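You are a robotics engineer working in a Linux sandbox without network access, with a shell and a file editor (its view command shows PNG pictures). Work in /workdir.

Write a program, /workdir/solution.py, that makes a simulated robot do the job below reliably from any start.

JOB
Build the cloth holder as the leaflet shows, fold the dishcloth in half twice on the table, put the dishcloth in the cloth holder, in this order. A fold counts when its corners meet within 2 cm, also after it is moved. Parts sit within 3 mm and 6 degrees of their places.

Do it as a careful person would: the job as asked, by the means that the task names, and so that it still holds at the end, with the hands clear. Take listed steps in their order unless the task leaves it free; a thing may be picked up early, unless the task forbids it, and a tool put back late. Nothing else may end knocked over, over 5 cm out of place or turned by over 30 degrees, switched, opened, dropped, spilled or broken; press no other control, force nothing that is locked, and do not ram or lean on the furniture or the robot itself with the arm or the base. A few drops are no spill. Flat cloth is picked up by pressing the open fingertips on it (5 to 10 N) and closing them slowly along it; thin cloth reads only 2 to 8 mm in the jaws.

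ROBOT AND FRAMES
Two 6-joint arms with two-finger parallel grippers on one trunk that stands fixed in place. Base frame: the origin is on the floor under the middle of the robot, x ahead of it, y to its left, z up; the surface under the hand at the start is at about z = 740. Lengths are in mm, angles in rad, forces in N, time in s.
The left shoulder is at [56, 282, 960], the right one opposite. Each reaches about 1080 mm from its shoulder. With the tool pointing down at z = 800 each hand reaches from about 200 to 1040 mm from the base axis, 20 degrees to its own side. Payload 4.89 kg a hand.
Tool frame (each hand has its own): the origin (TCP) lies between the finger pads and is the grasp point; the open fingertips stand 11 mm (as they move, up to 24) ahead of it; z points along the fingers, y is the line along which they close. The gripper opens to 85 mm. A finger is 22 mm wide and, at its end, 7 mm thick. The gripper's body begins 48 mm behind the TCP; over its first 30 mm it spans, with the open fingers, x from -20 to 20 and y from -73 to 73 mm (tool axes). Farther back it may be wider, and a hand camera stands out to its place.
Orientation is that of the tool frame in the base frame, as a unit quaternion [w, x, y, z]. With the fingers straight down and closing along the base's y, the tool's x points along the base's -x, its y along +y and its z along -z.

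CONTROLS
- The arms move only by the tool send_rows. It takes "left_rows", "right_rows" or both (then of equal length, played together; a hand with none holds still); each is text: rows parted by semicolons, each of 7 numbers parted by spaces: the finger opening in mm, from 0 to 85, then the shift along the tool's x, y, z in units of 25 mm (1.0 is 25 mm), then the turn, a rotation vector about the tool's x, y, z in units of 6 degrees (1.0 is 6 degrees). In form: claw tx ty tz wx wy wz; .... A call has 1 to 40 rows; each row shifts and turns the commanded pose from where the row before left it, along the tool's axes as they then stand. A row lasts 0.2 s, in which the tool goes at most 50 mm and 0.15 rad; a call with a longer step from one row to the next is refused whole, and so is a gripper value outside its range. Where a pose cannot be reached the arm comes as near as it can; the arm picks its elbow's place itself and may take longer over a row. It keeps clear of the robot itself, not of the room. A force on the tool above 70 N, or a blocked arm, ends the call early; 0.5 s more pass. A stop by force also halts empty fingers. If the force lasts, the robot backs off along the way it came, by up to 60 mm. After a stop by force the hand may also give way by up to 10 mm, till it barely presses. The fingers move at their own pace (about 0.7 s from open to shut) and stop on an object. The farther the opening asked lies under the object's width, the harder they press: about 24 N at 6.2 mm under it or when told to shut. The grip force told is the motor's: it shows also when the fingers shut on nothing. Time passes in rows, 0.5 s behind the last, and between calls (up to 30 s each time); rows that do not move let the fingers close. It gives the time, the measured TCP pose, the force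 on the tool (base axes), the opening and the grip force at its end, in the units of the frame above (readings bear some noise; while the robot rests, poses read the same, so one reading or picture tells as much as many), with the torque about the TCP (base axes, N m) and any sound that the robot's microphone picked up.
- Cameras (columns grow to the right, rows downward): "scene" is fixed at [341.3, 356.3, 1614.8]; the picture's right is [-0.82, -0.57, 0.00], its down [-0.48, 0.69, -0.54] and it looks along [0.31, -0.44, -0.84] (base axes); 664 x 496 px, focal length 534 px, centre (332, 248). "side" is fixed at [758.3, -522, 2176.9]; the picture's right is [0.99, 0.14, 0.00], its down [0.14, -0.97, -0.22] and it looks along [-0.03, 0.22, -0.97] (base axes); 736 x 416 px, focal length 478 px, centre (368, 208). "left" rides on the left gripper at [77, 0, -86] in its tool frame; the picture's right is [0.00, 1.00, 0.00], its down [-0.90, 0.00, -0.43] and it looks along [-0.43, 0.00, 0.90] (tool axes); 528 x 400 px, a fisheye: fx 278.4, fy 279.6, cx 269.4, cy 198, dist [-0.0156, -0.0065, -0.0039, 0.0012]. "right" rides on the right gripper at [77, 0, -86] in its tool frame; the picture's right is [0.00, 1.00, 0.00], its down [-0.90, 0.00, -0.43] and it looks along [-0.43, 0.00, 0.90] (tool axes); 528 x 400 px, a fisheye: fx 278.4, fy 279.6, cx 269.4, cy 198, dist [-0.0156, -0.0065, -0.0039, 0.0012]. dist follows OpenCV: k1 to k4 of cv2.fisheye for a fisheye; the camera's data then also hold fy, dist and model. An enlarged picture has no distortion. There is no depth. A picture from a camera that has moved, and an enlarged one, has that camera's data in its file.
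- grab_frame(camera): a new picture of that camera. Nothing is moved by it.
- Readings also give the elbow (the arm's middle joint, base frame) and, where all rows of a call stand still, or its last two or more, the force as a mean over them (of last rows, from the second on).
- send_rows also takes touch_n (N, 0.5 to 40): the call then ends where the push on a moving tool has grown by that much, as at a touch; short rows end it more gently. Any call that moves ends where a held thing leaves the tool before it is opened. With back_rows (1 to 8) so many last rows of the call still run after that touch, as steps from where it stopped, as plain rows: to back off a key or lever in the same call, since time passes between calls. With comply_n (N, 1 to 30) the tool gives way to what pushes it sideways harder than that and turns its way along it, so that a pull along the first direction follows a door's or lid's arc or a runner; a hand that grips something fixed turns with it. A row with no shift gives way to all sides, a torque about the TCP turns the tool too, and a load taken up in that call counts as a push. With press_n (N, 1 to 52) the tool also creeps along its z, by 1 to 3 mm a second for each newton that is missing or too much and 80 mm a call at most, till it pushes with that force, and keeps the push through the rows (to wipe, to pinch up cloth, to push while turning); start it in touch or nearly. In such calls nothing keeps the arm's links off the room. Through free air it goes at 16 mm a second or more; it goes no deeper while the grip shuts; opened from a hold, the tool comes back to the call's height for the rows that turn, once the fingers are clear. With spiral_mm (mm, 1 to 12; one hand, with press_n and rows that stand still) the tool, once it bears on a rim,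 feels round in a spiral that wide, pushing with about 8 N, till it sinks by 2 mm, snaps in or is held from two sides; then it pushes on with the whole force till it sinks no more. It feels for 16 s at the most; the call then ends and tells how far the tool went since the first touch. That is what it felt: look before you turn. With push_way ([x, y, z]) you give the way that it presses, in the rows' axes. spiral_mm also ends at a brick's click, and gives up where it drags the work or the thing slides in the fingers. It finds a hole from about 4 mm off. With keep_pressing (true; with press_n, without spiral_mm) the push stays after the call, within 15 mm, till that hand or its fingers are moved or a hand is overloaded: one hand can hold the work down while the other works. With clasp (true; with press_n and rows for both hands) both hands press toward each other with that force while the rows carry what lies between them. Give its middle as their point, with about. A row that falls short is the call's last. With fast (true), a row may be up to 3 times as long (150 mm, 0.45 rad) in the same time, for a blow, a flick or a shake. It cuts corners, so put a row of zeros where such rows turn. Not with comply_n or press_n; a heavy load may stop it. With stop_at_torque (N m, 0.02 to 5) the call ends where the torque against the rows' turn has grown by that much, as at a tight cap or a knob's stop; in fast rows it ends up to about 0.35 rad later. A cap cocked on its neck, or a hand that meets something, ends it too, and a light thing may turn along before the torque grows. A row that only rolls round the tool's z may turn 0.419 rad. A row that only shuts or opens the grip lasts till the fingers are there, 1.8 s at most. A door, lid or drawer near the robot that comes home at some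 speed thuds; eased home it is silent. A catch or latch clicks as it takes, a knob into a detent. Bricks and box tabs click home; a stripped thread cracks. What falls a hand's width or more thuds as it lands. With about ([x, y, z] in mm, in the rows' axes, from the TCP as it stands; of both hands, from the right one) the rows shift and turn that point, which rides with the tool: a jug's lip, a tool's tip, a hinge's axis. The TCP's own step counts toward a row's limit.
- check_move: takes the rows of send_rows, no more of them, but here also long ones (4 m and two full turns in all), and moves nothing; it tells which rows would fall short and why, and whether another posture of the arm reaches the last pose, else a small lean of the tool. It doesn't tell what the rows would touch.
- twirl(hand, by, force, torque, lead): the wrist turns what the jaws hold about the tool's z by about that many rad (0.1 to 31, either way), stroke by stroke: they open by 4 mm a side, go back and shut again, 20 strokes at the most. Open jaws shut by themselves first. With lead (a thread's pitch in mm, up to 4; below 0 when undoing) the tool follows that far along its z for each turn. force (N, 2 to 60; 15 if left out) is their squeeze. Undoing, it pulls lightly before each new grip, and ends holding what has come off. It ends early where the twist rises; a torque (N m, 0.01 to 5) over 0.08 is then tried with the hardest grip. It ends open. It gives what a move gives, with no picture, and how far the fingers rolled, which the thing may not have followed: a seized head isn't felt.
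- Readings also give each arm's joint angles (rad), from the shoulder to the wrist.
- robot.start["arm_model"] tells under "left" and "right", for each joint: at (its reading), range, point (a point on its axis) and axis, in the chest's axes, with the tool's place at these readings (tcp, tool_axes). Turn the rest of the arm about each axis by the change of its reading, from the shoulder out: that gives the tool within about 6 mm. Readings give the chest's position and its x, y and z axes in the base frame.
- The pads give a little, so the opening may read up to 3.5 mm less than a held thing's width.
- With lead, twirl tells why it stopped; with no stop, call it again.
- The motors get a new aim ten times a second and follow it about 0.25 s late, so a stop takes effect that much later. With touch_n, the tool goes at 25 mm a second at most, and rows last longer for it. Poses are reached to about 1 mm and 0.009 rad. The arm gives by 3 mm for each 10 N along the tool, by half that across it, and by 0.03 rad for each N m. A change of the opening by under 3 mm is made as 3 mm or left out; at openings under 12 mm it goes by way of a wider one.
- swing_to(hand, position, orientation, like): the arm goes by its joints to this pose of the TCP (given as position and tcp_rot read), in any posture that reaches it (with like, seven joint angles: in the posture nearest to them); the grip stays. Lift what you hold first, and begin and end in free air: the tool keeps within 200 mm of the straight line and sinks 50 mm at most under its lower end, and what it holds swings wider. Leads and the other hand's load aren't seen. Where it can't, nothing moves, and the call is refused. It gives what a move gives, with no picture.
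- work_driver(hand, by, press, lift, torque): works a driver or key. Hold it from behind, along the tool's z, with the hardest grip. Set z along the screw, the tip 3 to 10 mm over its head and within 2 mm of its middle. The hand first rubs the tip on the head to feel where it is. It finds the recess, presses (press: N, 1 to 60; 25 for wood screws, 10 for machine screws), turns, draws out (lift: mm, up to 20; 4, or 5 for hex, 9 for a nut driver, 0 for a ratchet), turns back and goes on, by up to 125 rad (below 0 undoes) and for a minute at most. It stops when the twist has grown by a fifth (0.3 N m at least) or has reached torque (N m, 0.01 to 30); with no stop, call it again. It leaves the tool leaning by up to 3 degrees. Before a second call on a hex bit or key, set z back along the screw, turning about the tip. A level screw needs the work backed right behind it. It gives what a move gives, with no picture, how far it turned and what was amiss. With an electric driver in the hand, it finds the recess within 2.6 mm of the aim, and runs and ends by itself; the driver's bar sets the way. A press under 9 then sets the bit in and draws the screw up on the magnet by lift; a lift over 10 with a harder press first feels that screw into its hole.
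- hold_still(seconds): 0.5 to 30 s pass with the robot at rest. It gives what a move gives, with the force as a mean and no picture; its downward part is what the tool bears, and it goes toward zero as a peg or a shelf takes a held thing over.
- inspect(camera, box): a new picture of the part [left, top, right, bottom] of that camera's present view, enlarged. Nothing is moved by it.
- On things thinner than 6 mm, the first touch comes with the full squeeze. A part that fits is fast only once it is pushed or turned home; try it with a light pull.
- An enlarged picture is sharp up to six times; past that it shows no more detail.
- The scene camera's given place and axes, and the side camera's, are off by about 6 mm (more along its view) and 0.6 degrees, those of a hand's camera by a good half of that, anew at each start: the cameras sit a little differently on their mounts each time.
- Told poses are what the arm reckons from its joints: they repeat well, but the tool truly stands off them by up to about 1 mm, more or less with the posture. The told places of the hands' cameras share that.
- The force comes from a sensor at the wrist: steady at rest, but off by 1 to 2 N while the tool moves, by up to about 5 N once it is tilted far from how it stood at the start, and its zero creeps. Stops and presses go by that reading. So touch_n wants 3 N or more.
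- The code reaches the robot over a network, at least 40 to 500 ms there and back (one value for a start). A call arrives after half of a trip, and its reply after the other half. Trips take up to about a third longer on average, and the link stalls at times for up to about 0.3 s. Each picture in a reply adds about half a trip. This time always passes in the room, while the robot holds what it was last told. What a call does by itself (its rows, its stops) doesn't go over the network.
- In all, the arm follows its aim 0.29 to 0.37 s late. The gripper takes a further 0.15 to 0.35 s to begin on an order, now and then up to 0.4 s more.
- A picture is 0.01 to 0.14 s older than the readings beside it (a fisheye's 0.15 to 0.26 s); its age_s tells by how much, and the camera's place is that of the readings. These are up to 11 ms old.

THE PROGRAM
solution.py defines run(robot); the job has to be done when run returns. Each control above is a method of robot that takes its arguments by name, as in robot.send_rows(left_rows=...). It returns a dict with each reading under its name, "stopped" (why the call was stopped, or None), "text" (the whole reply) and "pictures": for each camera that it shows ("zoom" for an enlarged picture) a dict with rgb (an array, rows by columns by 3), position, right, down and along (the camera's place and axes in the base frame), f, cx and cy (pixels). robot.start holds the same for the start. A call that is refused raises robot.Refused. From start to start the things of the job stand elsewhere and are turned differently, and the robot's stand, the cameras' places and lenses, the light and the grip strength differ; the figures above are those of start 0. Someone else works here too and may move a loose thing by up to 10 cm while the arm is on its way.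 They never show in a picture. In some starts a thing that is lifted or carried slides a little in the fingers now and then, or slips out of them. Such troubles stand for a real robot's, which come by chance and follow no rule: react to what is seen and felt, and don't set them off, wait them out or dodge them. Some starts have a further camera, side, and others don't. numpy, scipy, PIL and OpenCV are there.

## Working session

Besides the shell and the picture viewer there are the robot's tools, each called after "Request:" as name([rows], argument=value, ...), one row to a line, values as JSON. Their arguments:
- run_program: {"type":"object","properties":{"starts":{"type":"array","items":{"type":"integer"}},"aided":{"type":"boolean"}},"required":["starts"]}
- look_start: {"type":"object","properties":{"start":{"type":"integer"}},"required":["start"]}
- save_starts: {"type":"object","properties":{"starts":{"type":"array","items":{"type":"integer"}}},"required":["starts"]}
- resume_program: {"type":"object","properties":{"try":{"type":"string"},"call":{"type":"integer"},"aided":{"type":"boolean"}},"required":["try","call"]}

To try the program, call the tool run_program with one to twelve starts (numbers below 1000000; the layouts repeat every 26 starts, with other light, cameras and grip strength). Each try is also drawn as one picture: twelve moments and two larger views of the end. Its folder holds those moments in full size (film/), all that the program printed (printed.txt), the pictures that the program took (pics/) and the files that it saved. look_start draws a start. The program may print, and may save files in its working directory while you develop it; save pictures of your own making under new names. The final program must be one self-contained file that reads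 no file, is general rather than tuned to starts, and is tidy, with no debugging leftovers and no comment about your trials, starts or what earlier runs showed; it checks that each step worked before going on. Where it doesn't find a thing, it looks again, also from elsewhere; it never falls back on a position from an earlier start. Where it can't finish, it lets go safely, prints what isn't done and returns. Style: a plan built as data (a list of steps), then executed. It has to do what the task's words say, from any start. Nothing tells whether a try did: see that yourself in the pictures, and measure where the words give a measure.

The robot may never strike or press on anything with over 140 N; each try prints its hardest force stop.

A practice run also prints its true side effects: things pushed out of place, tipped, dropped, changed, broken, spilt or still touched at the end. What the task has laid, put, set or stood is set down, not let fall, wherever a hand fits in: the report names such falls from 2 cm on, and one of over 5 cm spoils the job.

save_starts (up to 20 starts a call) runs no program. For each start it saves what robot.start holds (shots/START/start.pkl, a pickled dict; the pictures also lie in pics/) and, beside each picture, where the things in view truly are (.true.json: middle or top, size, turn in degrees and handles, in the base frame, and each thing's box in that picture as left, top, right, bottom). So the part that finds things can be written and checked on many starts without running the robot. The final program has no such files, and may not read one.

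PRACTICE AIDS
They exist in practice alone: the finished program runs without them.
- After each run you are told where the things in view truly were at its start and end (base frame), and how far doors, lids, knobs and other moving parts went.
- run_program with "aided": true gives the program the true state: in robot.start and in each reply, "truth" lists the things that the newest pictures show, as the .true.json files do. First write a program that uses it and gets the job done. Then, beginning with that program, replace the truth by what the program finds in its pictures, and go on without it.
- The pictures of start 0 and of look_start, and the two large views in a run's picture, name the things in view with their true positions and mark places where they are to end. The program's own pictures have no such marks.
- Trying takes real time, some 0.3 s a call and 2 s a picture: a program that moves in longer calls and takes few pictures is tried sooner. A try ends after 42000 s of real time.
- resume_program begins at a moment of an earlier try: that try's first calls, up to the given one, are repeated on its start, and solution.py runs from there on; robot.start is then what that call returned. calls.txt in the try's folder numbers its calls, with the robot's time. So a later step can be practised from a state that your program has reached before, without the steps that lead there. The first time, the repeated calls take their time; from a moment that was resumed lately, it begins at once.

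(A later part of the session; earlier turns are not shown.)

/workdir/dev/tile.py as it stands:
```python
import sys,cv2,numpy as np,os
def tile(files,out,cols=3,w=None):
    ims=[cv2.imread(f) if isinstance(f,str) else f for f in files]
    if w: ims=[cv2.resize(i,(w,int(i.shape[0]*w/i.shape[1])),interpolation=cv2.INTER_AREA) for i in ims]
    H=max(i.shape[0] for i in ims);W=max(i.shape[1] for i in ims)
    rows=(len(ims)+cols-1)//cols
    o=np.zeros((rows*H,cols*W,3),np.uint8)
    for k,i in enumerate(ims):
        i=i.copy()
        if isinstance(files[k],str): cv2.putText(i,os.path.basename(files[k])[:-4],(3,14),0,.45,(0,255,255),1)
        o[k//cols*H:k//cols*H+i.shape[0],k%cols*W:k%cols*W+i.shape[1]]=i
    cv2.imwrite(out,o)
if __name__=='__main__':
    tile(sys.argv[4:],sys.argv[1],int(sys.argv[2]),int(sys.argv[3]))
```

```bash
cd /workdir; cat dev/src/b_vision.py
```

```text
# ---------------------------------------------------------------- the parts

BASE_HALF = 120.0
FLOOR = TABLE + 14          # the top of the holder's base
SOCKET = 104.0              # from the base's middle lines to its sockets
SOCKET_DEPTH = 14.0
POST_LENGTH = 68.0
POST_THICK = 40.0           # length of a post's thick end, on which the rails rest
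BAR = 14.0                  # width and height of a rail, and a post's diameter
BOARD = TABLE + 10          # the top of the board that the parts come on
CLOTH_TOP = TABLE + 5
CLOTH_SIDE = 302.0
HEM = 5.0

LIGHT = (0.33, 0.33, 0.33)
TEAL = (-1.0, 0.5, 0.5)
STRIPE = (0.0, -1.0, 0.7)
ANY = (0.0, 0.0, 0.0)


def arc(middle, radius, tint, count, start=0.0, sweep=2 * np.pi):
    """Edge points along a level circle; each row holds a place, its normal and the tint that falls along it."""
    angles = start + sweep * (np.arange(count) + 0.5) / count
    normals = np.column_stack([np.cos(angles), np.sin(angles), 0 * angles])
    return np.hstack([middle + abs(radius) * normals, np.sign(radius) * normals, np.tile(tint, (count, 1))])


def segment(start, end, normal, tint, count):
    return np.hstack([np.linspace(start, end, count), np.tile([*normal, *tint], (count, 1))])


def base_edges(eye):
    """The stripes and socket rims; the origin is the middle of the floor and x points to the back side."""
    edges = []
    for out, along in ((heading(a), heading(a + np.pi / 2)) for a in (-np.pi / 2, 0, np.pi / 2)):
        for sign in (-1, 1):
            side, end = (SOCKET + 6 * sign) * out, SOCKET * out + 86 * sign * along
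            edges.append(segment(side - 80 * along, side + 80 * along, sign * out, STRIPE, 20))
            edges.append(segment(end - 3 * out, end + 3 * out, sign * along, STRIPE, 3))
    for x, y in ((1, 1), (1, -1), (-1, 1), (-1, -1)):
        edges += [arc((SOCKET * x, SOCKET * y, SOCKET_DEPTH), radius, LIGHT, 12) for radius in (11.2, -8.45)]
    return np.vstack(edges)


def rail_edges(eye):
    """A rail's outline as seen from the eye; the origin is the middle of its top and x runs along it."""
    edges = []
    for sign in (-1, 1):
        edges.append(segment((-90, 7 * sign, -1), (90, 7 * sign, -1), (0, sign, 0), TEAL, 24))
        edges.append(arc((SOCKET * sign, 0, -0.2), 10.5, TEAL, 20, np.arccos(sign) - 2.2, 4.4))
    edges = np.vstack(edges)
    facing = np.sum((eye - edges[:, :3]) * edges[:, 3:6], axis=1) > 0
    edges[facing, 2] = -BAR - edges[facing, 2]
    return np.vstack([edges] + [arc((SOCKET * sign, 0, 0), -6.2, LIGHT, 10) for sign in (-1, 1)])


def post_edges(eye):
    """A post's outline as seen from the eye; the origin is its thick end and z runs along it."""
    front = bearing(eye)
    edges = []
    for side in (heading(front + np.pi / 2), heading(front - np.pi / 2)):
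        edges.append(segment(4.5 * side + 46 * UP, 4.5 * side + 65 * UP, side, ANY, 5))
        edges.append(segment(7 * side + 14 * UP, 7 * side + 38 * UP, side, ANY, 4))
    edges.append(arc(POST_LENGTH * UP, 3.0, LIGHT, 14))
    edges.append(arc(POST_THICK * UP, 6.8, LIGHT, 16, front - 2.2, 4.4))
    return np.vstack(edges)


def lying_post_edges(eye):
    """The outline of a lying post from above; the origin is its thick end and x runs along it."""
    edges = [segment((0.8, -4, 3), (0.8, 4, 3), (-1, 0, 0), ANY, 4),
             segment((67.2, -2, 2), (67.2, 2, 2), (1, 0, 0), ANY, 3)]
    across = unit(np.cross(eye, (1, 0, 0)))
    for side in (across, -across):
        edges.append(segment(6.5 * side + (3, 0, 0), 6.5 * side + (38, 0, 0), side, ANY, 10))
        edges.append(segment(4.2 * side + (43, 0, 0), 4.2 * side + (65, 0, 0), side, ANY, 8))
    return np.vstack(edges)


class Part:
    """A rigid part's pose; play is how far a fit may shift and turn it along and about its own axes."""

    def __init__(self, edges, position, axes, play):
        self.edges, self.position, self.axes, self.play = edges, np.array(position, float), axes, np.array(play)
        self.support = 0.0

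    def at(self, x, y=0.0, z=0.0):
        return self.position + self.axes @ (x, y, z)

    @property
    def yaw(self):
        return bearing(self.axes[:, 0])

    def nudged(self, change):
        change = change * self.play
        return self.position + self.axes @ change[:3], self.axes @ turn(change[3:])


def base_part(position, yaw):
    return Part(base_edges, at_height(position, FLOOR), turn(yaw * UP), (20, 20, 0, 0, 0, 0.2))


def rail_part(position, axes):
    return Part(rail_edges, position, axes, (20, 20, 8, 0.05, 0.1, 0.2))


def post_part(position, height_play=0):
    return Part(post_edges, position, np.eye(3), (20, 20, height_play, 0, 0, 0))


def lying_post_part(position, yaw):
    return Part(lying_post_edges, position, turn(yaw * UP), (20, 20, 3, 0, 0, 0.3))


# ---------------------------------------------------------------- fitting parts to edges

def falls(profiles, tints):
    """How steeply each colour profile loses its tint or, without a tint, changes at all."""
    slopes = -np.gradient(cv2.GaussianBlur(profiles, (9, 1), 1.5), axis=1)
    return np.where(tints.any(axis=1)[:, None], np.einsum('nkc,nc->nk', slopes, tints),
                    np.linalg.norm(slopes, axis=2) / np.sqrt(3))


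class Trace:
    """The edges that one view shows near a part's outline."""

    def __init__(self, part, view, reach):
        edges = part.edges((view.eye - part.position) @ part.axes)
        points, normals = part.position + edges[:, :3] @ part.axes.T, edges[:, 3:6] @ part.axes.T
        offsets = np.linspace(-reach, reach, 31)
        profiles, seen = view.sample(points[:, None] + normals[:, None] * offsets[:, None])
        slopes = falls(profiles, edges[:, 6:])
        peaks = slopes.argmax(axis=1)
        crest = np.maximum(slopes - 0.5 * slopes.max(axis=1, keepdims=True), 1e-9)
        close = np.abs(np.arange(31) - peaks[:, None]) <= 6
        found = points + normals * np.average(np.tile(offsets, (len(edges), 1)), 1, crest * close)[:, None]
        contrast = np.sum(slopes * close, axis=1)
        keep = seen.all(axis=1) & (contrast > 6) & (peaks > 1) & (peaks < 29)
        self.view, self.model, self.in_view = view, edges[keep, :3], seen.all(axis=1).sum()
        self.weights = np.sqrt(np.minimum(contrast[keep] / 30, 1))
        level = np.abs(edges[:, 5:6]) < 1e-6
        tangents = np.where(level, np.cross(part.axes[:, 2], normals), part.axes[:, 0])
        self.planes = unit(np.cross(view.local(found), view.local(found + tangents)))[keep]

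    def misses(self, position, axes, mount=None):
        """By how many mm the outline misses the traced edges with the part at a pose."""
        return np.sum(self.view.local(position + self.model @ axes.T, mount) * self.planes, axis=1)


def fit(parts, views, reaches=(5, 3, 2), mount=None):
    """Moves parts onto the edges in the views; given a camera's mount, it corrects that as well."""
    mount_play = np.array([3, 3, 4, 0.006, 0.006, 0.006])
    for reach in reaches:
        traces = [[Trace(part, view, reach) for view in views] for part in parts]

        def misses(values):
            values = values.reshape(-1, 6)
            errors = np.concatenate([
                trace.misses(*part.nudged(change), values[-1] * mount_play if trace.view.mount is mount else None)
                * trace.weights for part, change, own in zip(parts, values, traces) for trace in own])
            tolerance = reach / 8
            return np.append(errors / (1 + (errors / tolerance) ** 2) ** 0.35, 0.3 * values)

        start = np.append(np.zeros(6 * len(parts)), [] if mount is None else mount / mount_play)
        best = least_squares(misses, start, max_nfev=30).x.reshape(-1, 6)
        if mount is not None:
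            mount[:] = best[-1] * mount_play
        for part, change, own in zip(parts, best, traces):
            part.position, part.axes = part.nudged(change)
            hits = sum(np.sum(np.abs(trace.misses(part.position, part.axes)) < 0.6) for trace in own)
            part.support = hits / max(sum(trace.in_view for trace in own), 30)


# ---------------------------------------------------------------- finding things by their colours

class Map:
    """What some views show of a level plane, on a grid whose rows run along x and columns along y."""

    def __init__(self, views, middle, half, grain):
        self.grain = grain
        self.corner = np.array(middle) - (*np.broadcast_to(half, 2), 0)
        rows, columns = np.indices(np.int32(2 * np.broadcast_to(half, 2) / grain))
        self.points = self.place(rows, columns)
        self.rgb, self.seen = np.zeros(self.points.shape, np.float32), np.zeros(rows.shape, bool)
        nearest = np.full(rows.shape, np.inf)
        for view in views:
            rgb, seen = view.sample(self.points)
            distance = np.linalg.norm(self.points - view.eye, axis=2)
            use = seen & (distance < nearest)
            self.rgb[use], self.seen[use], nearest[use] = rgb[use], True, distance[use]
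        logs = np.log(cv2.GaussianBlur(self.rgb, (0, 0), 0.6) + 12)
        red, yellow = logs[..., 0] - logs[..., 1], logs[..., 1] - logs[..., 2]
        self.dark = self.rgb.max(axis=2) < 40
        self.cloth = (red > 0.3) & (yellow > 0.65)
        self.wood = (red > 0.06) & (red < 0.32) & (yellow > 0.14) & (yellow < 0.5)
        self.stripe = (red > 0.09) & (red < 0.4) & (yellow < 0.7 * red)
        self.rail = red < -0.3
        self.slate = (abs(red + 0.13) < 0.08) & (abs(yellow + 0.14) < 0.08)
        self.grey = (abs(red) < 0.2) & (abs(yellow) < 0.3)
        self.table = (abs(red) < 0.06) & (abs(yellow) < 0.08) & ~self.dark

    def place(self, row, column):
        return self.corner + self.grain * np.stack([row, column, 0 * row], axis=-1)

    def matches(self, image, pattern, size, angles):
        """For each cell, the best match of a pattern(along, across) with an image(angle), and that angle."""
        x, y = self.grain * (np.indices((2 * int(size / self.grain) + 1,) * 2) - int(size / self.grain))
        scores = np.array([cv2.filter2D(np.float32(image(a)), -1, np.float32(pattern(
            x * np.cos(a) + y * np.sin(a), y * np.cos(a) - x * np.sin(a))), borderType=cv2.BORDER_CONSTANT)
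            for a in angles]) * self.grain ** 2
        return scores.max(axis=0), angles[scores.argmax(axis=0)]


def best_cell(scores):
    return np.unravel_index(scores.argmax(), scores.shape)


def largest_patch(mask):
    count, labels, stats, _ = cv2.connectedComponentsWithStats(np.uint8(mask))
    return labels == 1 + stats[1:, cv2.CC_STAT_AREA].argmax() if count > 1 else mask


def grown(mask, cells):
    return cv2.dilate(np.uint8(mask), np.ones((2 * cells + 1,) * 2)) > 0


def wide_map(views):
    return Map(views, (750, 0, CLOTH_TOP), (450, 900), 4)


def spot_cloth(views):
    """The middle of as much of the cloth as the views show."""
    top = wide_map(views)
    cloth = largest_patch(top.cloth)
    return top.points[cloth].mean(axis=0) if cloth.sum() * top.grain ** 2 > 70 ** 2 else None


def spot_board(views, table_edge):
    top = wide_map(views)
    board = largest_patch((top.slate | top.rail) & (top.points[..., 0] > table_edge + 15))
    return top.points[board].mean(axis=0) if board.sum() * top.grain ** 2 > 120 ** 2 else None


def table_white(view):
    """The colour that a view gives to the bare table round the cloth."""
    top = wide_map([view])
    cloth = largest_patch(top.cloth)
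    colours = top.rgb[grown(cloth, 12) & ~grown(cloth, 4) & top.seen]
    greys = colours[np.ptp(np.log(colours + 12), axis=1) < 0.4]
    if len(greys) < 50:
        raise Trouble('the table round the cloth is not in view')
    return np.median(greys[greys[:, 2] >= np.median(greys[:, 2])], axis=0)


def find_base(views, middle, half):
    top = Map(views, at_height(middle, FLOOR), half, 3)
    evidence = np.where(top.wood | top.stripe, 1, np.where(top.cloth | top.dark, 0, -1))
    scores, angles = top.matches(lambda _: evidence, lambda u, v: np.maximum(abs(u), abs(v)) < BASE_HALF,
                                 175, np.radians(np.arange(-45, 45, 1.5)))
    cell = best_cell(scores)
    if scores[cell] < BASE_HALF ** 2:
        return None
    near = Map(views, top.points[cell], 180, 1.5)

    def bare_front(yaw):
        u, v, _ = np.moveaxis((near.points - top.points[cell]) @ turn(yaw * UP), -1, 0)
        band = (abs(u + SOCKET) < 9) & (abs(v) < 80)
        return near.wood[band].mean() - 2 * near.stripe[band].mean() + 0.1 * np.cos(yaw)

    base = base_part(top.points[cell], max(angles[cell] + np.arange(-1, 3) * np.pi / 2, key=bare_front))
    fit([base], views, (7, 4, 2.5))
    return base if base.support > 0.2 else None


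def find_rails(views, middle, half):
    top = Map(views, middle, half, 2)
    left_over, rails = top.rail.copy(), []
    for _ in range(3):
        scores, angles = top.matches(lambda _: left_over, lambda u, v: (abs(u) < 114) * np.clip(8 - abs(v), 0, 2) / 2,
                                     118, np.radians(np.arange(-90, 90, 2)))
        cell = best_cell(cv2.GaussianBlur(scores, (0, 0), 1))
        if scores[cell] < 110 * BAR:
            break
        rail = rail_part(top.points[cell], turn(angles[cell] * UP))
        local = (top.points - rail.position) @ rail.axes
        left_over &= (abs(local[..., 0]) > 122) | (abs(local[..., 1]) > 10)
        rails.append(rail)
    return rails


def peaks(scores, least, spacing, count):
    """The cells of the highest local maxima of a score."""
    cells = np.argwhere((scores >= cv2.dilate(scores, np.ones((spacing, spacing)))) & (scores > least))
    return sorted(map(tuple, cells), key=lambda cell: -scores[cell])[:count]


def find_standing_posts(views, middle, half):
    """Posts that stand on the level of a point, the clearest first."""
    top = Map(views, middle, half, 1.5)
    edges = post_edges(heading(0))
    scores, counts = np.zeros(top.seen.shape), np.zeros(top.seen.shape)
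    for view in views:
        front = unit((view.eye - top.points) * (1, 1, 0) + 1e-6)
        frames = np.stack([front, np.cross(UP, front), np.broadcast_to(UP, front.shape)], axis=-1)
        for edge in edges:
            (inside, seen), (outside, _) = (view.sample(top.points + frames @ (edge[:3] + side * edge[3:6]))
                                            for side in (-1.1, 1.1))
            step = inside - outside
            contrast = step @ edge[6:] if edge[6:].any() else np.abs(step).mean(axis=2)
            scores += seen * np.tanh(contrast / 15)
            counts += seen
    scores /= np.maximum(counts, 0.7 * len(views) * len(edges))
    posts = [post_part(top.points[cell], 8) for cell in peaks(scores, 0.45, 15, 8)]
    for post in posts:
        fit([post], views, (2.5, 2))
    return sorted((post for post in posts if post.support > 0.5), key=lambda post: -post.support)


def find_lying_posts(views, middle, half):
    """Posts that lie near a point, the clearest first."""
    top = Map(views, at_height(middle, TABLE + 14), half, 1)
    slopes = np.gradient(cv2.GaussianBlur(top.rgb, (0, 0), 0.8), axis=(0, 1))
    grain = np.mean((slopes[0] + 1j * slopes[1]) ** 2, axis=2)
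    grain /= abs(grain) + 9

    def pattern(u, v):
        body = (abs(u) < 32) & (abs(v) < np.where(u < 6, 8, 5.5))
        return body - 1.5 * ((abs(abs(u) - 43) < 9) & (abs(v) < 8))

    scores, angles = top.matches(lambda a: -np.real(grain * np.exp(-2j * a)), pattern,
                                 54, np.radians(np.arange(0, 360, 6)))
    scores *= cv2.blur(np.float32(top.grey & ~top.dark), (5, 5)) > 0.3
    posts = []
    for cell in peaks(scores, 250, 17, 6):
        guesses = [lying_post_part(top.points[cell] - shift * heading(yaw), yaw)
                   for yaw in angles[cell] + (0, np.pi) for shift in (30, 38)]
        for guess in guesses:
            fit([guess], views, (4, 2.5, 2))
        posts.append(max(guesses, key=lambda guess: guess.support))
    return sorted((post for post in posts if post.support > 0.5), key=lambda post: -post.support)


def find_table_edge(views, behind):
    """The x of the table's front edge before a point on the table."""
    top = Map(views, at_height(behind - (150, 0, 0), TABLE), (150, 200), 1)
    share = top.table.sum(axis=1) / np.maximum(top.seen.sum(axis=1), 50)
    in_view = top.seen.sum(axis=1) > 100
    rise = np.convolve(share, np.repeat([1, -1], 8) / 8, 'same') * (np.convolve(in_view, np.ones(17), 'same') > 16)
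    return top.points[rise.argmax(), 0, 0] if rise.max() > 0.3 else None


class Sheet:
    """The top layer of the cloth; its corners are near left, near right, far right and far left."""

    def __init__(self, outline):
        self.outline = outline
        yaw = wrap(np.radians(cv2.minAreaRect(np.float32(outline[:, :2]))[2]), np.pi / 2)
        self.corners = np.array([self.corner(turn(yaw * UP) * (x, y, 1))
                                 for x, y in ((-1, 1), (-1, -1), (1, -1), (1, 1))])
        self.middle = self.corners.mean(axis=0)
        self.depth = flat_distance(self.corners[:2].mean(axis=0), self.corners[2:].mean(axis=0))
        self.width = flat_distance(self.corners[1:3].mean(axis=0), self.corners[::3].mean(axis=0))

    def corner(self, outward):
        """Where the outer sides of the hem meet, at the corner that lies along two outward axes."""
        local = self.outline @ outward
        rough = local[np.argmax(local[:, 0] + local[:, 1])]
        back = rough - local
        lines = []
        for axis in (0, 1):
            run, depth = back[:, 1 - axis], back[:, axis]
            use = (run > 5) & (run < 40) & (abs(depth) < 0.7 * run)
            lines.append(np.polyfit(run[use], depth[use] - HEM, 1) if use.sum() > 8 else (0, -HEM))
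        meeting = np.linalg.solve([[1, -lines[0][0]], [-lines[1][0], 1]], [lines[0][1], lines[1][1]])
        return outward @ (rough - (*meeting, 0))


def find_cloth(views, middle, half):
    """The cloth's top layer at the level of a point, if all of it is in view."""
    top = Map(views, middle, half, 1)
    mask = cv2.morphologyEx(np.uint8(top.cloth), cv2.MORPH_OPEN, np.ones((5, 5)))
    outline = max(cv2.findContours(mask, cv2.RETR_EXTERNAL, cv2.CHAIN_APPROX_NONE)[0],
                  key=cv2.contourArea, default=None)
    if outline is None or cv2.contourArea(outline) < 80 ** 2:
        return None
    columns, rows = outline[:, 0].T
    inside = cv2.erode(np.uint8(top.seen), np.ones((5, 5)), borderValue=0)
    return Sheet(top.points[rows, columns]) if inside[rows, columns].all() else None
```

```bash
cd /workdir; cat dev/src/c_bench.py dev/src/d_build.py dev/src/z_plan.py
```

```text
# ---------------------------------------------------------------- what is known of the table

class Bench:
    """The robot together with what it has last seen of the things on the table."""

    def __init__(self, robot):
        self.arms = Arms(robot)
        self.edge = None        # x of the table's front edge
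        self.cloth = None       # the cloth's top layer
        self.board = None       # the middle of the board that the parts come on
        self.base = None
        self.posts = []         # loose standing posts
        self.rails = []         # loose rails
        self.filled = set()     # the sockets that have got their posts
        self.railed = set()     # the sides that have got their rails
        self.lost = None        # where a part was last in a hand

    def nearer_hand(self, point):
        return min(HANDS, key=lambda hand: flat_distance(self.arms.shoulder[hand], point))

    def reaches(self, hand, point):
        return self.arms.slack(hand, at_height(point, TABLE + 130), pointing_down()) > 0

    def socket(self, corner):
        return self.base.at(SOCKET * corner[0], SOCKET * corner[1])

    def search(self, finder, first_places, distance, name):
        """Looks at the likeliest places and then all over the work area until the finder finds something."""
        sweep = [at_height((self.edge + x, self.cloth.middle[1] + y), TABLE)
                 for x in (130, 300) for y in (-250, 0, 250, -500, 500)]
        for place in [place for place in first_places if place is not None] + sweep:
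            place = at_height(place, BOARD)
            view = self.arms.look(self.nearer_hand(place), place, 0.48 * distance, distance)
            found = finder(view, place)
            if found:
                return found
        raise Trouble('no %s was found' % name)


def survey(bench):
    """Finds the cloth, the table's edge, the holder's base and the board from high above."""
    arms = bench.arms
    guesses = [spot_cloth(arms.first_view.values())] + [np.array([x, 0, CLOTH_TOP]) for x in (650, 850, 500)]
    while guesses:
        middle = guesses.pop(0)
        if middle is None:
            continue
        arms.follow({hand: arms.way_over(hand, *arms.viewpoint(hand, middle + (0, aside, 0), 560), TABLE + 320)
                     for hand, aside in zip(HANDS, (170, -280))})
        pictures = {hand: arms.snap(hand).lens for hand in HANDS}
        seen_at = spot_cloth([View(pictures[hand], arms.mount[hand]) for hand in HANDS])
        if seen_at is not None and flat_distance(seen_at, middle) < 30:
            break
        guesses.insert(0, seen_at)
    else:
        raise Trouble('the dishcloth was not found')
    arms.white = {hand: table_white(View(pictures[hand], arms.mount[hand])) for hand in HANDS}
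    views = [View(pictures[hand], arms.mount[hand], arms.white[hand]) for hand in HANDS]
    bench.cloth = find_cloth(views[:1], seen_at, 260)
    bench.edge = find_table_edge(views, seen_at)
    if bench.cloth is None or bench.edge is None:
        raise Trouble('the outline of the dishcloth or the edge of the table was not seen')
    bench.board = spot_board(views, bench.edge)
    bench.base = find_base(views[:1], seen_at + (0, 250, 0), (350, 400)) or find_base(views, seen_at, (350, 800))
    if bench.base is None:
        bench.base = bench.search(lambda view, place: find_base([view], place, 350), [], 500, 'base')


def locate_base(bench):
    """Looks at the base from above, searches for it if it is gone, and returns the view."""
    for _ in range(3):
        expected = bench.base.position
        view = bench.arms.look('left', expected, 190, 380)
        bench.base = (find_base([view], expected, 280) or
                      bench.search(lambda view, place: find_base([view], place, 350), [expected], 500, 'base'))
        if flat_distance(bench.base.position, expected) < 45:
            return view
    raise Trouble('the base does not stay in view')


def calibrate(bench, hand):
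    """Works out how a hand's camera really sits, from three views of the base."""
    if hand == 'left':
        locate_base(bench)
    base = base_part(bench.base.position, bench.base.yaw)
    views = [bench.arms.look(hand, base.position, 170, distance, yaw, slant)
             for distance, yaw, slant in ((260, -1.3, 0.15), (360, 0, 0), (260, 1.3, 0.15))]
    fit([base], views, (8, 5, 3, 2), bench.arms.mount[hand])
    if base.support < 0.45:
        bench.arms.mount[hand][:] = 0
        place_base(bench)
        raise Trouble('the views of the base do not agree')


# ---------------------------------------------------------------- making room

CORNERS = ((1, 1), (-1, 1), (1, -1), (-1, -1))      # along the base's axes: back or front, left or right
RELAY = (-1, -1)            # the socket that both hands reach
FOLDING_ROOM = 50.0         # between the cloth and the holder


def base_goal(bench):
    """Where the base is square to the table, clear of the cloth and within reach of both hands."""
    cloth_side = np.percentile(bench.cloth.outline[:, 1], 90) + HEM
    depth = np.clip(bench.base.position[0] - bench.edge, BASE_HALF + 25, BASE_HALF + 40)
    return base_part((bench.edge + depth, cloth_side + FOLDING_ROOM + BASE_HALF), 0)


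def cloth_gap(bench):
    """How far the cloth is from the base; below zero where they overlap."""
    local = (bench.cloth.outline - bench.base.position) @ bench.base.axes
    return np.abs(local[:, :2]).max(axis=1).min() - BASE_HALF - HEM


def pin_cloth(bench):
    arms, spot = bench.arms, bench.cloth.middle - (0, 20, 0)
    arms.travel('right', at_height(spot, TABLE + 55), pointing_down(np.pi / 2), claw=85)
    arms.lower('right', at_height(spot, TABLE + 5), force=8)
    arms.pinning = 'right'


def drag_base(bench, corner, goal):
    """Takes the base by a socket and slides it toward a pose."""
    arms, yaw = bench.arms, wrap(bench.base.yaw, np.pi / 2)
    swing = np.clip(wrap(goal.yaw - bench.base.yaw), -0.8, 0.8)
    start = bench.socket(corner) + 26.5 * UP
    end = goal.at(SOCKET * corner[0], SOCKET * corner[1], 26.5)
    arms.travel('left', start + 65 * UP, pointing_down(yaw), claw=52)
    if arms.lower('left', start, step=5):
        raise Trouble('something is in the way at the socket')
    arms.grip(['left'], [35, 0])
    if abs(arms.width('left') - 22) < 4:
        arms.move('left', end, pointing_down(yaw + swing), step=8)
        bench.base = goal
    arms.grip(['left'], [52])


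def place_base(bench):
    """Slides the base to its goal; the right hand holds the cloth down as long as they touch."""
    arms = bench.arms
    for _ in range(7):
        locate_base(bench)
        goal, touching = base_goal(bench), cloth_gap(bench) < 15
        if arms.pinning and not touching:
            arms.pinning = None
            locate_cloth(bench, CLOTH_TOP)
            goal = base_goal(bench)
        shifts = {corner: flat_distance(goal.at(SOCKET * corner[0], SOCKET * corner[1]), bench.socket(corner))
                  for corner in CORNERS}
        if max(shifts.values()) < 14:
            return
        free = [corner for corner in CORNERS if bench.reaches('left', bench.socket(corner))
                and bench.socket(corner)[1] > bench.cloth.outline[:, 1].max() + 45
                and not (bench.railed and corner[0] > 0)]
        if not free:
            raise Trouble('no socket is free to take the base by')
        if touching and not arms.pinning:
            pin_cloth(bench)
        drag_base(bench, max(free, key=shifts.get), goal)
    raise Trouble('the base does not come to its place')


def locate_cloth(bench, level, distance=440):
    """Looks at the cloth's top layer from above."""
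    middle = bench.cloth.middle
    for extra in (0, 100, 100, 100):
        view = bench.arms.look('right', at_height(middle, level), 0.48 * (distance + extra), distance + extra)
        sheet = find_cloth([view], at_height(middle, level), 280)
        if sheet:
            bench.cloth = sheet
            return view
        middle, = bench.search(lambda view, place: [spot for spot in [spot_cloth([view])] if spot is not None],
                               [middle], 560, 'dishcloth')
    raise Trouble('the outline of the dishcloth was not seen')


# ---------------------------------------------------------------- the posts

POST_GRIP = 44.0            # height of the TCP over the foot of a post that it holds


def holds_part(arms, hand):
    return arms.claw[hand] == 0 and abs(arms.width(hand) - BAR) < 2.5


def check_post(bench, hand, foot):
    """Hovers over a place and returns the post that stands there, if one does."""
    bench.arms.travel(hand, foot + (12, 0, 125), pointing_down(), foot[2] + 125, claw=40)
    view = bench.arms.snap(hand, foot + 40 * UP, 45)
    posts = find_standing_posts([view], foot, 12)
    if not posts:
        return None
    level = min((TABLE, BOARD, FLOOR), key=lambda z: abs(z - foot[2]))
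    post = post_part(at_height(posts[0].position, level))
    fit([post], [view], (2.5, 1.5, 1.2))
    return post if post.support > 0.45 else None


def spare_post(bench):
    """A loose standing post; one that has fallen over is stood up first."""
    def finder(view, place):
        standing = [post for post in find_standing_posts([view], place, 170)
                    if all(flat_distance(post.position, bench.socket(corner)) > 15 for corner in bench.filled)]
        return standing or find_lying_posts([view], place, 190)

    if not bench.posts:
        found = bench.search(finder, [bench.lost, bench.board], 380, 'loose post')
        bench.posts = found if found[0].edges is post_edges else [stand_up(bench, found[0])]
    return min(bench.posts, key=lambda post: flat_distance(post.position, bench.socket(RELAY)))


def stand_up(bench, post):
    raise Trouble('a post lies on its side')


def sight_socket(bench, hand, corner, height):
    """Carries a post to just behind a socket and corrects the base's pose from there."""
    arms = bench.arms
    for _ in range(2):
        arms.travel(hand, at_height(bench.socket(corner) + (12, 0, 0), TABLE + 95), pointing_down(), height, step=35)
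        base = Part(base_edges, bench.base.position, bench.base.axes, (3, 3, 0, 0, 0, 0.002))
        fit([base], [arms.snap(hand, bench.socket(corner) - (10, 0, 0), 70)], (4, 2, 1.2))
        if base.support > 0.4:
            bench.base = base
            return
        locate_base(bench)
        height = TRAVEL
    raise Trouble('the socket was not seen')


def seat_post(bench, hand, seat, axes):
    """Lowers a held post until the TCP is at the seat, feeling round for the socket if it meets the rim."""
    arms = bench.arms
    arms.move(hand, seat + (SOCKET_DEPTH + 8) * UP, axes, step=15)
    arms.lower(hand, seat - 4 * UP, axes)
    for radius in (4, 8):
        if arms.position(hand)[2] > seat[2] + 2:
            arms.grip([hand], [0] * 3, press_n=12, spiral_mm=radius, push_way=list(-axes[2]))
    if arms.position(hand)[2] > seat[2] + 5 or not holds_part(arms, hand):
        raise Trouble('the post did not go into its socket')


def move_post(bench, hand, post, corner):
    arms = bench.arms
    bench.posts.remove(post)
    bench.lost = post.position
    post = check_post(bench, hand, post.position)
    if post is None:
        raise Trouble('the post is no longer where it was seen')
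    grasp = post.at(0, 0, POST_GRIP)
    arms.move(hand, grasp + 52 * UP, pointing_down())
    if arms.lower(hand, grasp, step=5):
        raise Trouble('something is in the way at the post')
    arms.grip([hand], [20, 0])
    if not holds_part(arms, hand):
        raise Trouble('the post was not gripped')
    hold = (arms.position(hand) - post.position) * (1, 0, 1)
    way = np.linspace(post.position, bench.socket(corner), 100)
    others = [other.position for other in bench.posts] + [bench.socket(filled) for filled in bench.filled]
    clear = all(flat_distance(way.T, other).min() > 38 for other in others)
    sight_socket(bench, hand, corner, TABLE + 95 if clear else TRAVEL)
    seat_post(bench, hand, bench.socket(corner) + hold, pointing_down())
    arms.grip([hand], [40])
    bench.lost = bench.socket(corner)


def fit_post(bench, corner):
    """Brings a post into a socket, by way of the relay socket if no hand reaches both."""
    for _ in range(2):
        post = spare_post(bench)
        if flat_distance(post.position, bench.socket(corner)) < 6:
            bench.posts.remove(post)
            hands = ['left']
            break
        takers = [hand for hand in HANDS if bench.reaches(hand, post.position)]
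        hands = [hand for hand in takers if bench.reaches(hand, bench.socket(corner))]
        if hands:
            move_post(bench, hands[0], post, corner)
            break
        if not takers:
            raise Trouble('the post is out of reach')
        move_post(bench, takers[0], post, RELAY)
        bench.posts.append(post_part(bench.socket(RELAY)))
    post = check_post(bench, hands[0], bench.socket(corner)) if hands else None
    if post is None or flat_distance(post.position, bench.socket(corner)) > 8:
        raise Trouble('no post stands in the socket')
    bench.filled.add(corner)
    bench.lost = None


# ---------------------------------------------------------------- the rails

RAIL_GRIP = 13.0            # height of the TCP over the top of a rail that it holds
RAIL_OFFSET = 20.0          # from a rail's middle to the grip that puts one eye under the camera


def aligned(rail, yaw):
    """The rail, told from the end that makes its x point most nearly along a bearing."""
    return rail_part(rail.position, rail.axes * (1 if np.cos(rail.yaw - yaw) > 0 else (-1, -1, 1)))


def loose_rails(bench, view, place):
    rails = find_rails([view], at_height(place, TABLE + 20), 260)
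    for rail in rails:
        fit([rail], [view], (7, 4, 2.5))
    mounted = [rail_seat(bench, side).position for side in bench.railed]
    return [rail for rail in rails if rail.support > 0.3 and rail.position[2] < TABLE + 50
            and all(np.linalg.norm(np.cross(unit(rail.position - view.eye), seat - view.eye)) > 25
                    for seat in mounted)]


def spare_rail(bench):
    if not bench.rails:
        bench.rails = bench.search(lambda view, place: loose_rails(bench, view, place),
                                   [bench.lost, bench.board], 500, 'loose rail')
    return max(bench.rails, key=lambda rail: rail.position[1])


def rail_seat(bench, side):
    """The pose of the rail on a side of the holder: left (0, 1), right (0, -1) or back (1, 0)."""
    top = bench.base.at(SOCKET * side[0], SOCKET * side[1], POST_THICK + BAR * (1 + side[0]))
    return rail_part(top, turn((bench.base.yaw - side[0] * np.pi / 2) * UP))


def free_grip(view, rail):
    """Where along a rail the fingers find room on both sides."""
    top = Map([view], rail.position, 130, 1)
    along, across, _ = np.moveaxis((top.points - rail.position) @ rail.axes, -1, 0)
    blocked = (top.rail | top.cloth * (top.cloth[abs(across) < 30].mean() < 0.5)) & (abs(abs(across) - 20) < 7)
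    return min(np.arange(-70, 71, 10) , key=lambda x: blocked[abs(along - x) < 17].sum() + abs(x + RAIL_OFFSET))


def pick_rail(bench, hand, rail, yaw):
    """Grips a rail with the hand turned as nearly to a yaw as it lies; returns its pose in the tool's frame."""
    arms = bench.arms
    bench.rails.remove(rail)
    bench.lost = expected = rail.position
    view = arms.look(hand, expected, 140, 320, aligned(rail, yaw).yaw)
    rail = min(loose_rails(bench, view, expected), key=lambda rail: flat_distance(rail.position, expected),
               default=None)
    if rail is None or flat_distance(rail.position, expected) > 25:
        raise Trouble('the rail is no longer where it was seen')
    rail = aligned(rail, yaw)
    along, axes = free_grip(view, rail), pointing_down(rail.yaw)
    arms.travel(hand, rail.at(along) + 50 * UP, axes, claw=32)
    rail.play = np.array([3, 3, 1, 0, 0.003, 0.02])
    fit([rail], [arms.snap(hand, rail.at(along - 50), 70)], (3, 2))
    if rail.support < 0.3:
        raise Trouble('the rail was moved')
    grasp = at_height(rail.at(along), max(rail.at(along)[2], TABLE + BAR) + RAIL_GRIP)
    if arms.lower(hand, grasp, pointing_down(rail.yaw), step=5):
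        if arms.position(hand)[2] > grasp[2] + 7:
            raise Trouble('something is in the way at the rail')
        arms.move(hand, arms.position(hand) + 2 * UP, claw=17)
        arms.lower(hand, grasp)
    arms.grip([hand], [17, 0])
    if not holds_part(arms, hand):
        raise Trouble('the rail was not gripped')
    position, axes = arms.pose(hand)
    return rail_part((rail.position - position) @ axes, axes.T @ rail.axes)


def sight_held_rail(arms, hand, held):
    """Measures anew how a rail lies in the hand."""
    position, axes = arms.pose(hand)
    pitch = np.arcsin(held.axes[2, 0])
    rail = Part(rail_edges, position + axes @ (held.position * (1, 0, 1)),
                axes @ pointing_down() @ turn((0, pitch, 0)), (20, 1, 3, 0, 0.03, 0.005))
    fit([rail], [arms.snap(hand, position + axes @ (62, 0, RAIL_GRIP), 55)], (7, 3, 1.5, 1))
    return rail_part((rail.position - position) @ axes, axes.T @ rail.axes) if rail.support > 0.5 else None


def lay_rail_on_cloth(bench, hand, held):
    """Puts a held rail down where both hands reach it."""
    arms = bench.arms
    yaw = np.pi / 2 * np.round(bearing(-arms.pose(hand)[1][:, 0]) / (np.pi / 2))
    middle = bench.cloth.middle + ((-20, 70, 0) if abs(np.sin(yaw)) < 0.5 else (-70, 20, 0))
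    axes = pointing_down(yaw)
    spot = at_height(middle - axes @ held.position, CLOTH_TOP + BAR + RAIL_GRIP)
    arms.travel(hand, spot + 22 * UP, axes, TABLE + 75, step=35)
    arms.lower(hand, spot - 3 * UP)
    arms.grip([hand], [32])
    bench.rails.append(rail_part(at_height(middle, CLOTH_TOP + BAR), turn(yaw * UP)))


def seat_rail(bench, side, held):
    """Lowers the rail in the left hand over its two posts; tells whether it went home."""
    arms = bench.arms
    for _ in range(2):
        arms.travel('left', at_height(arms.position('left'), TABLE + 125), arms.pose('left')[1], 0, step=35)
        locate_base(bench)
        seat = rail_seat(bench, side)
        arms.travel('left', at_height(seat.at(-RAIL_OFFSET), TABLE + 130), pointing_down(seat.yaw), 0, step=35)
        held = sight_held_rail(arms, 'left', held)
        if held is None:
            return False
        axes = seat.axes @ held.axes.T
        home = seat.position - axes @ held.position
        over = home + (FLOOR + POST_LENGTH + BAR + 6 - seat.position[2]) * UP
        arms.move('left', over, axes, step=10)
        touched = arms.lower('left', home - 4 * UP, axes)
        if arms.position('left')[2] > home[2] + 2:
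            arms.grip(['left'], [0] * 3, press_n=12, spiral_mm=3)
        if touched and arms.position('left')[2] < home[2] + 2.5 and holds_part(arms, 'left'):
            return True
        arms.move('left', at_height(arms.position('left'), over[2]), step=5)
    return False


def fit_rail(bench, side):
    """Brings a rail onto a side of the holder, by way of the cloth if the left hand cannot take it well."""
    arms = bench.arms
    for _ in range(3):
        rail = spare_rail(bench)
        hand = 'left' if bench.reaches('left', rail.position) else 'right'
        held = pick_rail(bench, hand, rail, -0.6 if hand == 'left' else 0.2)
        if hand == 'left' and abs(held.position[0] + RAIL_OFFSET) < 12 and seat_rail(bench, side, held):
            break
        lay_rail_on_cloth(bench, hand, held)
    else:
        raise Trouble('the rail does not go onto its posts')
    arms.grip(['left'], [32])
    bench.lost = arms.position('left')
    view = locate_base(bench)
    rail = rail_seat(bench, side)
    fit([rail], [view])
    if rail.support < 0.3 or np.linalg.norm(rail.position - rail_seat(bench, side).position) > 6:
        raise Trouble('the rail is not seen on its posts')
    bench.railed.add(side)
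    bench.lost = None


# ---------------------------------------------------------------- the plan

PLAN = [
    ('find the things', survey),
    ('slide the base clear of the dishcloth', place_base),
    ('calibrate the left camera', calibrate, 'left'),
    ('calibrate the right camera', calibrate, 'right'),
    ('set the back left post', fit_post, (1, 1)),
    ('set the front left post', fit_post, (-1, 1)),
    ('set the back right post', fit_post, (1, -1)),
    ('set the front right post', fit_post, (-1, -1)),
    ('put on the left rail', fit_rail, (0, 1)),
    ('put on the right rail', fit_rail, (0, -1)),
    ('put on the back rail', fit_rail, (1, 0)),
]
ATTEMPTS = 4


def let_go(bench):
    """Sets down whatever a hand still holds, opens it and lifts it clear."""
    arms = bench.arms
    arms.pinning = None
    bench.posts, bench.rails = [], []
    for hand in HANDS:
        if arms.claw[hand] == 0:
            bench.lost = arms.position(hand)
            if arms.width(hand) > 1.5:
                arms.lower(hand, at_height(arms.position(hand), TABLE + 25), step=5)
            arms.grip([hand], [40])
        if arms.position(hand)[2] < TRAVEL:
            arms.move(hand, at_height(arms.position(hand), TRAVEL), step=20)


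def carry_out(bench, name, action, *arguments):
    for _ in range(ATTEMPTS):
        try:
            action(bench, *arguments)
            return True
        except (Trouble, bench.arms.robot.Refused) as trouble:
            print('%s: %s' % (name, trouble))
        try:
            let_go(bench)
        except (Trouble, bench.arms.robot.Refused) as trouble:
            print('letting go: %s' % trouble)
    return False


def run(robot):
    bench = Bench(robot)
    for index, step in enumerate(PLAN):
        if not carry_out(bench, *step):
            print('Not done: ' + '; '.join(name for name, *_ in PLAN[index:]))
            return
```

```bash
cd /workdir; cat dev/tap.py dev/hook.py; cat dev/lg.py dev/sm.py dev/v.py
```

```text
# ---- dev-only logging
import pickle as _pk, time as _tm
np.set_printoptions(precision=1, suppress=True, linewidth=200)
class Tap:
    def __init__(s, robot):
        s._r=robot; s.start=robot.start; s.Refused=robot.Refused; s._f=open('log.pkl','wb'); s.n=0; s.truth=robot.start.get('truth'); s.tag=''; s._t=_tm.time()
        s._put('start',{},robot.start)
    def _put(s,name,k,o):
        d={a:b for a,b in o.items() if a!='pictures'}
        d['pictures']={c:{a:b for a,b in p.items() if a!='rgb'} for c,p in (o.get('pictures') or {}).items()}
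        _pk.dump(dict(n=s.n,name=name,args=k,reply=d,tag=s.tag,wall=_tm.time()-s._t),s._f); s._f.flush()
    def note(s,tag,data):
        _pk.dump(dict(n=s.n,name='note',tag=tag,data=data),s._f); s._f.flush()
    def true(s,name): return [t for t in (s.truth or []) if t['name']==name and 'centre' in t]
    def __getattr__(s,name):
        f=getattr(s._r,name)
        def g(**k):
            o=f(**k); s.n+=1; s._put(name,k,o)
            if o.get('truth'): s.truth=o['truth']
            return o
        return g

_run=run; _carry=carry_out; _fit=fit; _T=None
def carry_out(bench,name,*a):
    _T.tag=name
    r=bench.arms.robot; bench.arms.robot=None; fv=bench.arms.first_view
    try: _T.note('state',_pk.dumps(_plain(bench)))
    finally: bench.arms.robot=r
    return _carry(bench,name,*a)
def _plain(b):
    a=b.arms
    return dict(edge=b.edge,board=b.board,base=b.base and (b.base.position,b.base.yaw),cloth=b.cloth and b.cloth.outline,mount=a.mount,white=a.white,claw=a.claw,filled=b.filled,railed=b.railed,camera=a.camera,shoulder=a.shoulder,
        extra={k:v for k,v in vars(b).items() if k in('corners','stack','folds')})
def fit(parts,views,*a,**k):
    before=[p.position.copy() for p in parts]
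    _fit(parts,views,*a,**k)
    import sys
    for p,b in zip(parts,before): _T.note('fit',dict(by=sys._getframe(1).f_code.co_name,kind=p.edges.__name__,pos=p.position,axes=p.axes,sup=p.support,moved=p.position-b))
def run(robot):
    global _T
    _T=Tap(robot); _run(_T); _T.tag='end'; _T.hold_still(seconds=0.5); print('wall',round(_tm.time()-_T._t))
import pickle,glob,cv2,numpy as np,sys,os
from scipy.spatial.transform import Rotation
np.set_printoptions(precision=1, suppress=True, linewidth=220)
def load(run):
    if not os.path.isdir(run): run=sorted(glob.glob(f'/workdir/runs/*{run}'))[-1]
    out=[]
    with open(run+'/log.pkl','rb') as f:
        while True:
            try: e=pickle.load(f)
            except EOFError: break
            e['run']=run; out.append(e)
    F=sorted((f for f in glob.glob(run+'/pics/*.png') if not os.path.basename(f).startswith('000_')),key=lambda f:int(os.path.basename(f).split('_')[0]))
    P=[e for e in out if e['name'] in('inspect','grab_frame')]
    for e,f in zip(P[::-1],F[::-1]): e['file']=f
    return out
def pic(e,cam=None):
    P=e['reply']['pictures']; cam=cam or next(iter(P))
    return dict(P[cam],rgb=cv2.imread(e.get('file') or f"{e['run']}/pics/000_{cam}.png")[...,::-1].copy())
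def pics(L,tag=None,cam=None): return [e for e in L if e['name'] in('inspect','grab_frame') and (tag is None or e['tag']==tag) and (cam is None or e['args']['camera']==cam)]
def true(e,name): return [t for t in e['reply'].get('truth') or [] if t['name']==name and 'centre' in t]
def pose(e,h):
    r=e['reply']; w,x,y,z=r[h+'_tcp_rot']; return np.array(r[h+'_position']),Rotation.from_quat([x,y,z,w]).as_matrix()
def extra(r): return {k:v for k,v in r.items() if not k.startswith(('left_','right_','chest','left joints','right joints','stopped in','stops so far')) and k not in('text','truth','pictures','time_s','arm_model') and v is not None}
def events(L,lo=0,hi=1e9,allc=False):
    last={}
    for e in L:
        if e['name']=='note': continue
        r=e['reply']; ch=[]
        for t in r.get('truth') or []:
            if 'centre' not in t: continue
            k=(t['name'],tuple(t['centre']),t.get('yaw'),t.get('tilt'))
            if k not in last and e['n']>0: ch.append(f"{t['name'].split()[-1]}{[int(v) for v in t['centre']]} y{t.get('yaw')} t{t.get('tilt')}")
            last[k]=1
        if lo<=e['n']<=hi and (ch or allc or r.get('stopped')):
            hs=[h for h in('left','right') if h+'_rows' in e['args']]
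            s=' '.join(f"{h[0]}{np.array(r[h+'_position'])} w{r[h+'_width']} F{np.array(r[h+'_wrist_force'])}" for h in hs if h+'_position' in r)
            x=extra(r) if e['name']=='send_rows' else ''
            print(e['n'],e['tag'][:18],e['name'][:4],r.get('time_s'),s,'|',*ch,str(x)[:260] if x else '')
if __name__=='__main__':
    a=sys.argv; events(load(a[1]),int(a[2]) if len(a)>2 else 0,int(a[3]) if len(a)>3 else 1e9,len(a)>4)
from lg import *
for run in sys.argv[1:]:
    L=load(run); print('==',run); C=[e for e in L if e['name']!='note']
    tags=list(dict.fromkeys(e['tag'] for e in C))
    print(' '.join(f"{t.split()[-2][:2] if ' ' in t else ''}{t.split()[-1][:4] if t else ''}:{[e['n'] for e in C if e['tag']==t][0]}@{[e['wall'] for e in C if e['tag']==t][0]:.0f}" for t in tags))
    print('holder',[ (e['n'],[int(v) for v in t['centre'][:2]],int(t['yaw'])+90) for e,p in zip(C[1:],C) for t in true(e,'cloth holder') for q in true(p,'cloth holder') if np.abs(np.subtract(t['centre'],q['centre'])).max()>1.5])
    print('spirals',[(e['n'],e['args']['spiral_mm']) for e in C if 'spiral_mm' in e['args']],'maxF',max((round(np.linalg.norm(e['reply'][h+'_wrist_force'])),e['n']) for e in C if 'left_width' in e['reply'] for h in('left','right')))
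    S={}
    for e in L:
        if e['name']!='note': last=e
        elif e['tag']=='fit':
            d=e['data']; nm,off={'base_edges':('cloth holder',(0,0,0)),'rail_edges':('holder rail',(0,0,-7)),'post_edges':('corner post',(0,0,34)),'lying_post_edges':('corner post',(34,0,0))}[d['kind']]
            P=d['pos']+d['axes']@off; T=true(last,nm); err=min((P-t['centre'] for t in T),key=np.linalg.norm) if T else np.full(3,np.nan)
            S.setdefault(d['by'],[]).append([d['sup'],*err])
    for k,v in S.items():
        v=np.array(v); print(f"  {k:22s} n{len(v)} sup {v[:,0].min():.2f} {np.median(v[:,0]):.2f}", 'err med',np.nanmedian(v[:,1:],0),'max',np.nanmax(abs(v[:,1:]),0)) if not np.isnan(v[:,1]).all() else print(f"  {k:22s} n{len(v)} sup {v[:,0].min():.2f} {np.median(v[:,0]):.2f}")
import sys,glob; sys.path.insert(0,'/workdir/dev')
from lg import *
from tile import tile
for f in sorted(glob.glob('/workdir/dev/src/*.py')): exec(compile(open(f).read(),f,'exec'))
import time
def draw(v,parts,k=2):
    im=cv2.resize(np.clip(v.rgb,0,255).astype(np.uint8)[...,::-1],None,fx=k,fy=k)
    for p in parts:
        e=p.edges((v.eye-p.position)@p.axes); u,w=v.pixels(v.local(p.position+e[:,:3]@p.axes.T))
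        for a,b in zip(u,w):
            if abs(a)<5000 and abs(b)<5000: cv2.circle(im,(int(a*k),int(b*k)),1,(0,0,255),-1)
    return im
def nearest(e,name,P): return min(true(e,name),key=lambda t:np.linalg.norm(t['centre']-P))
```

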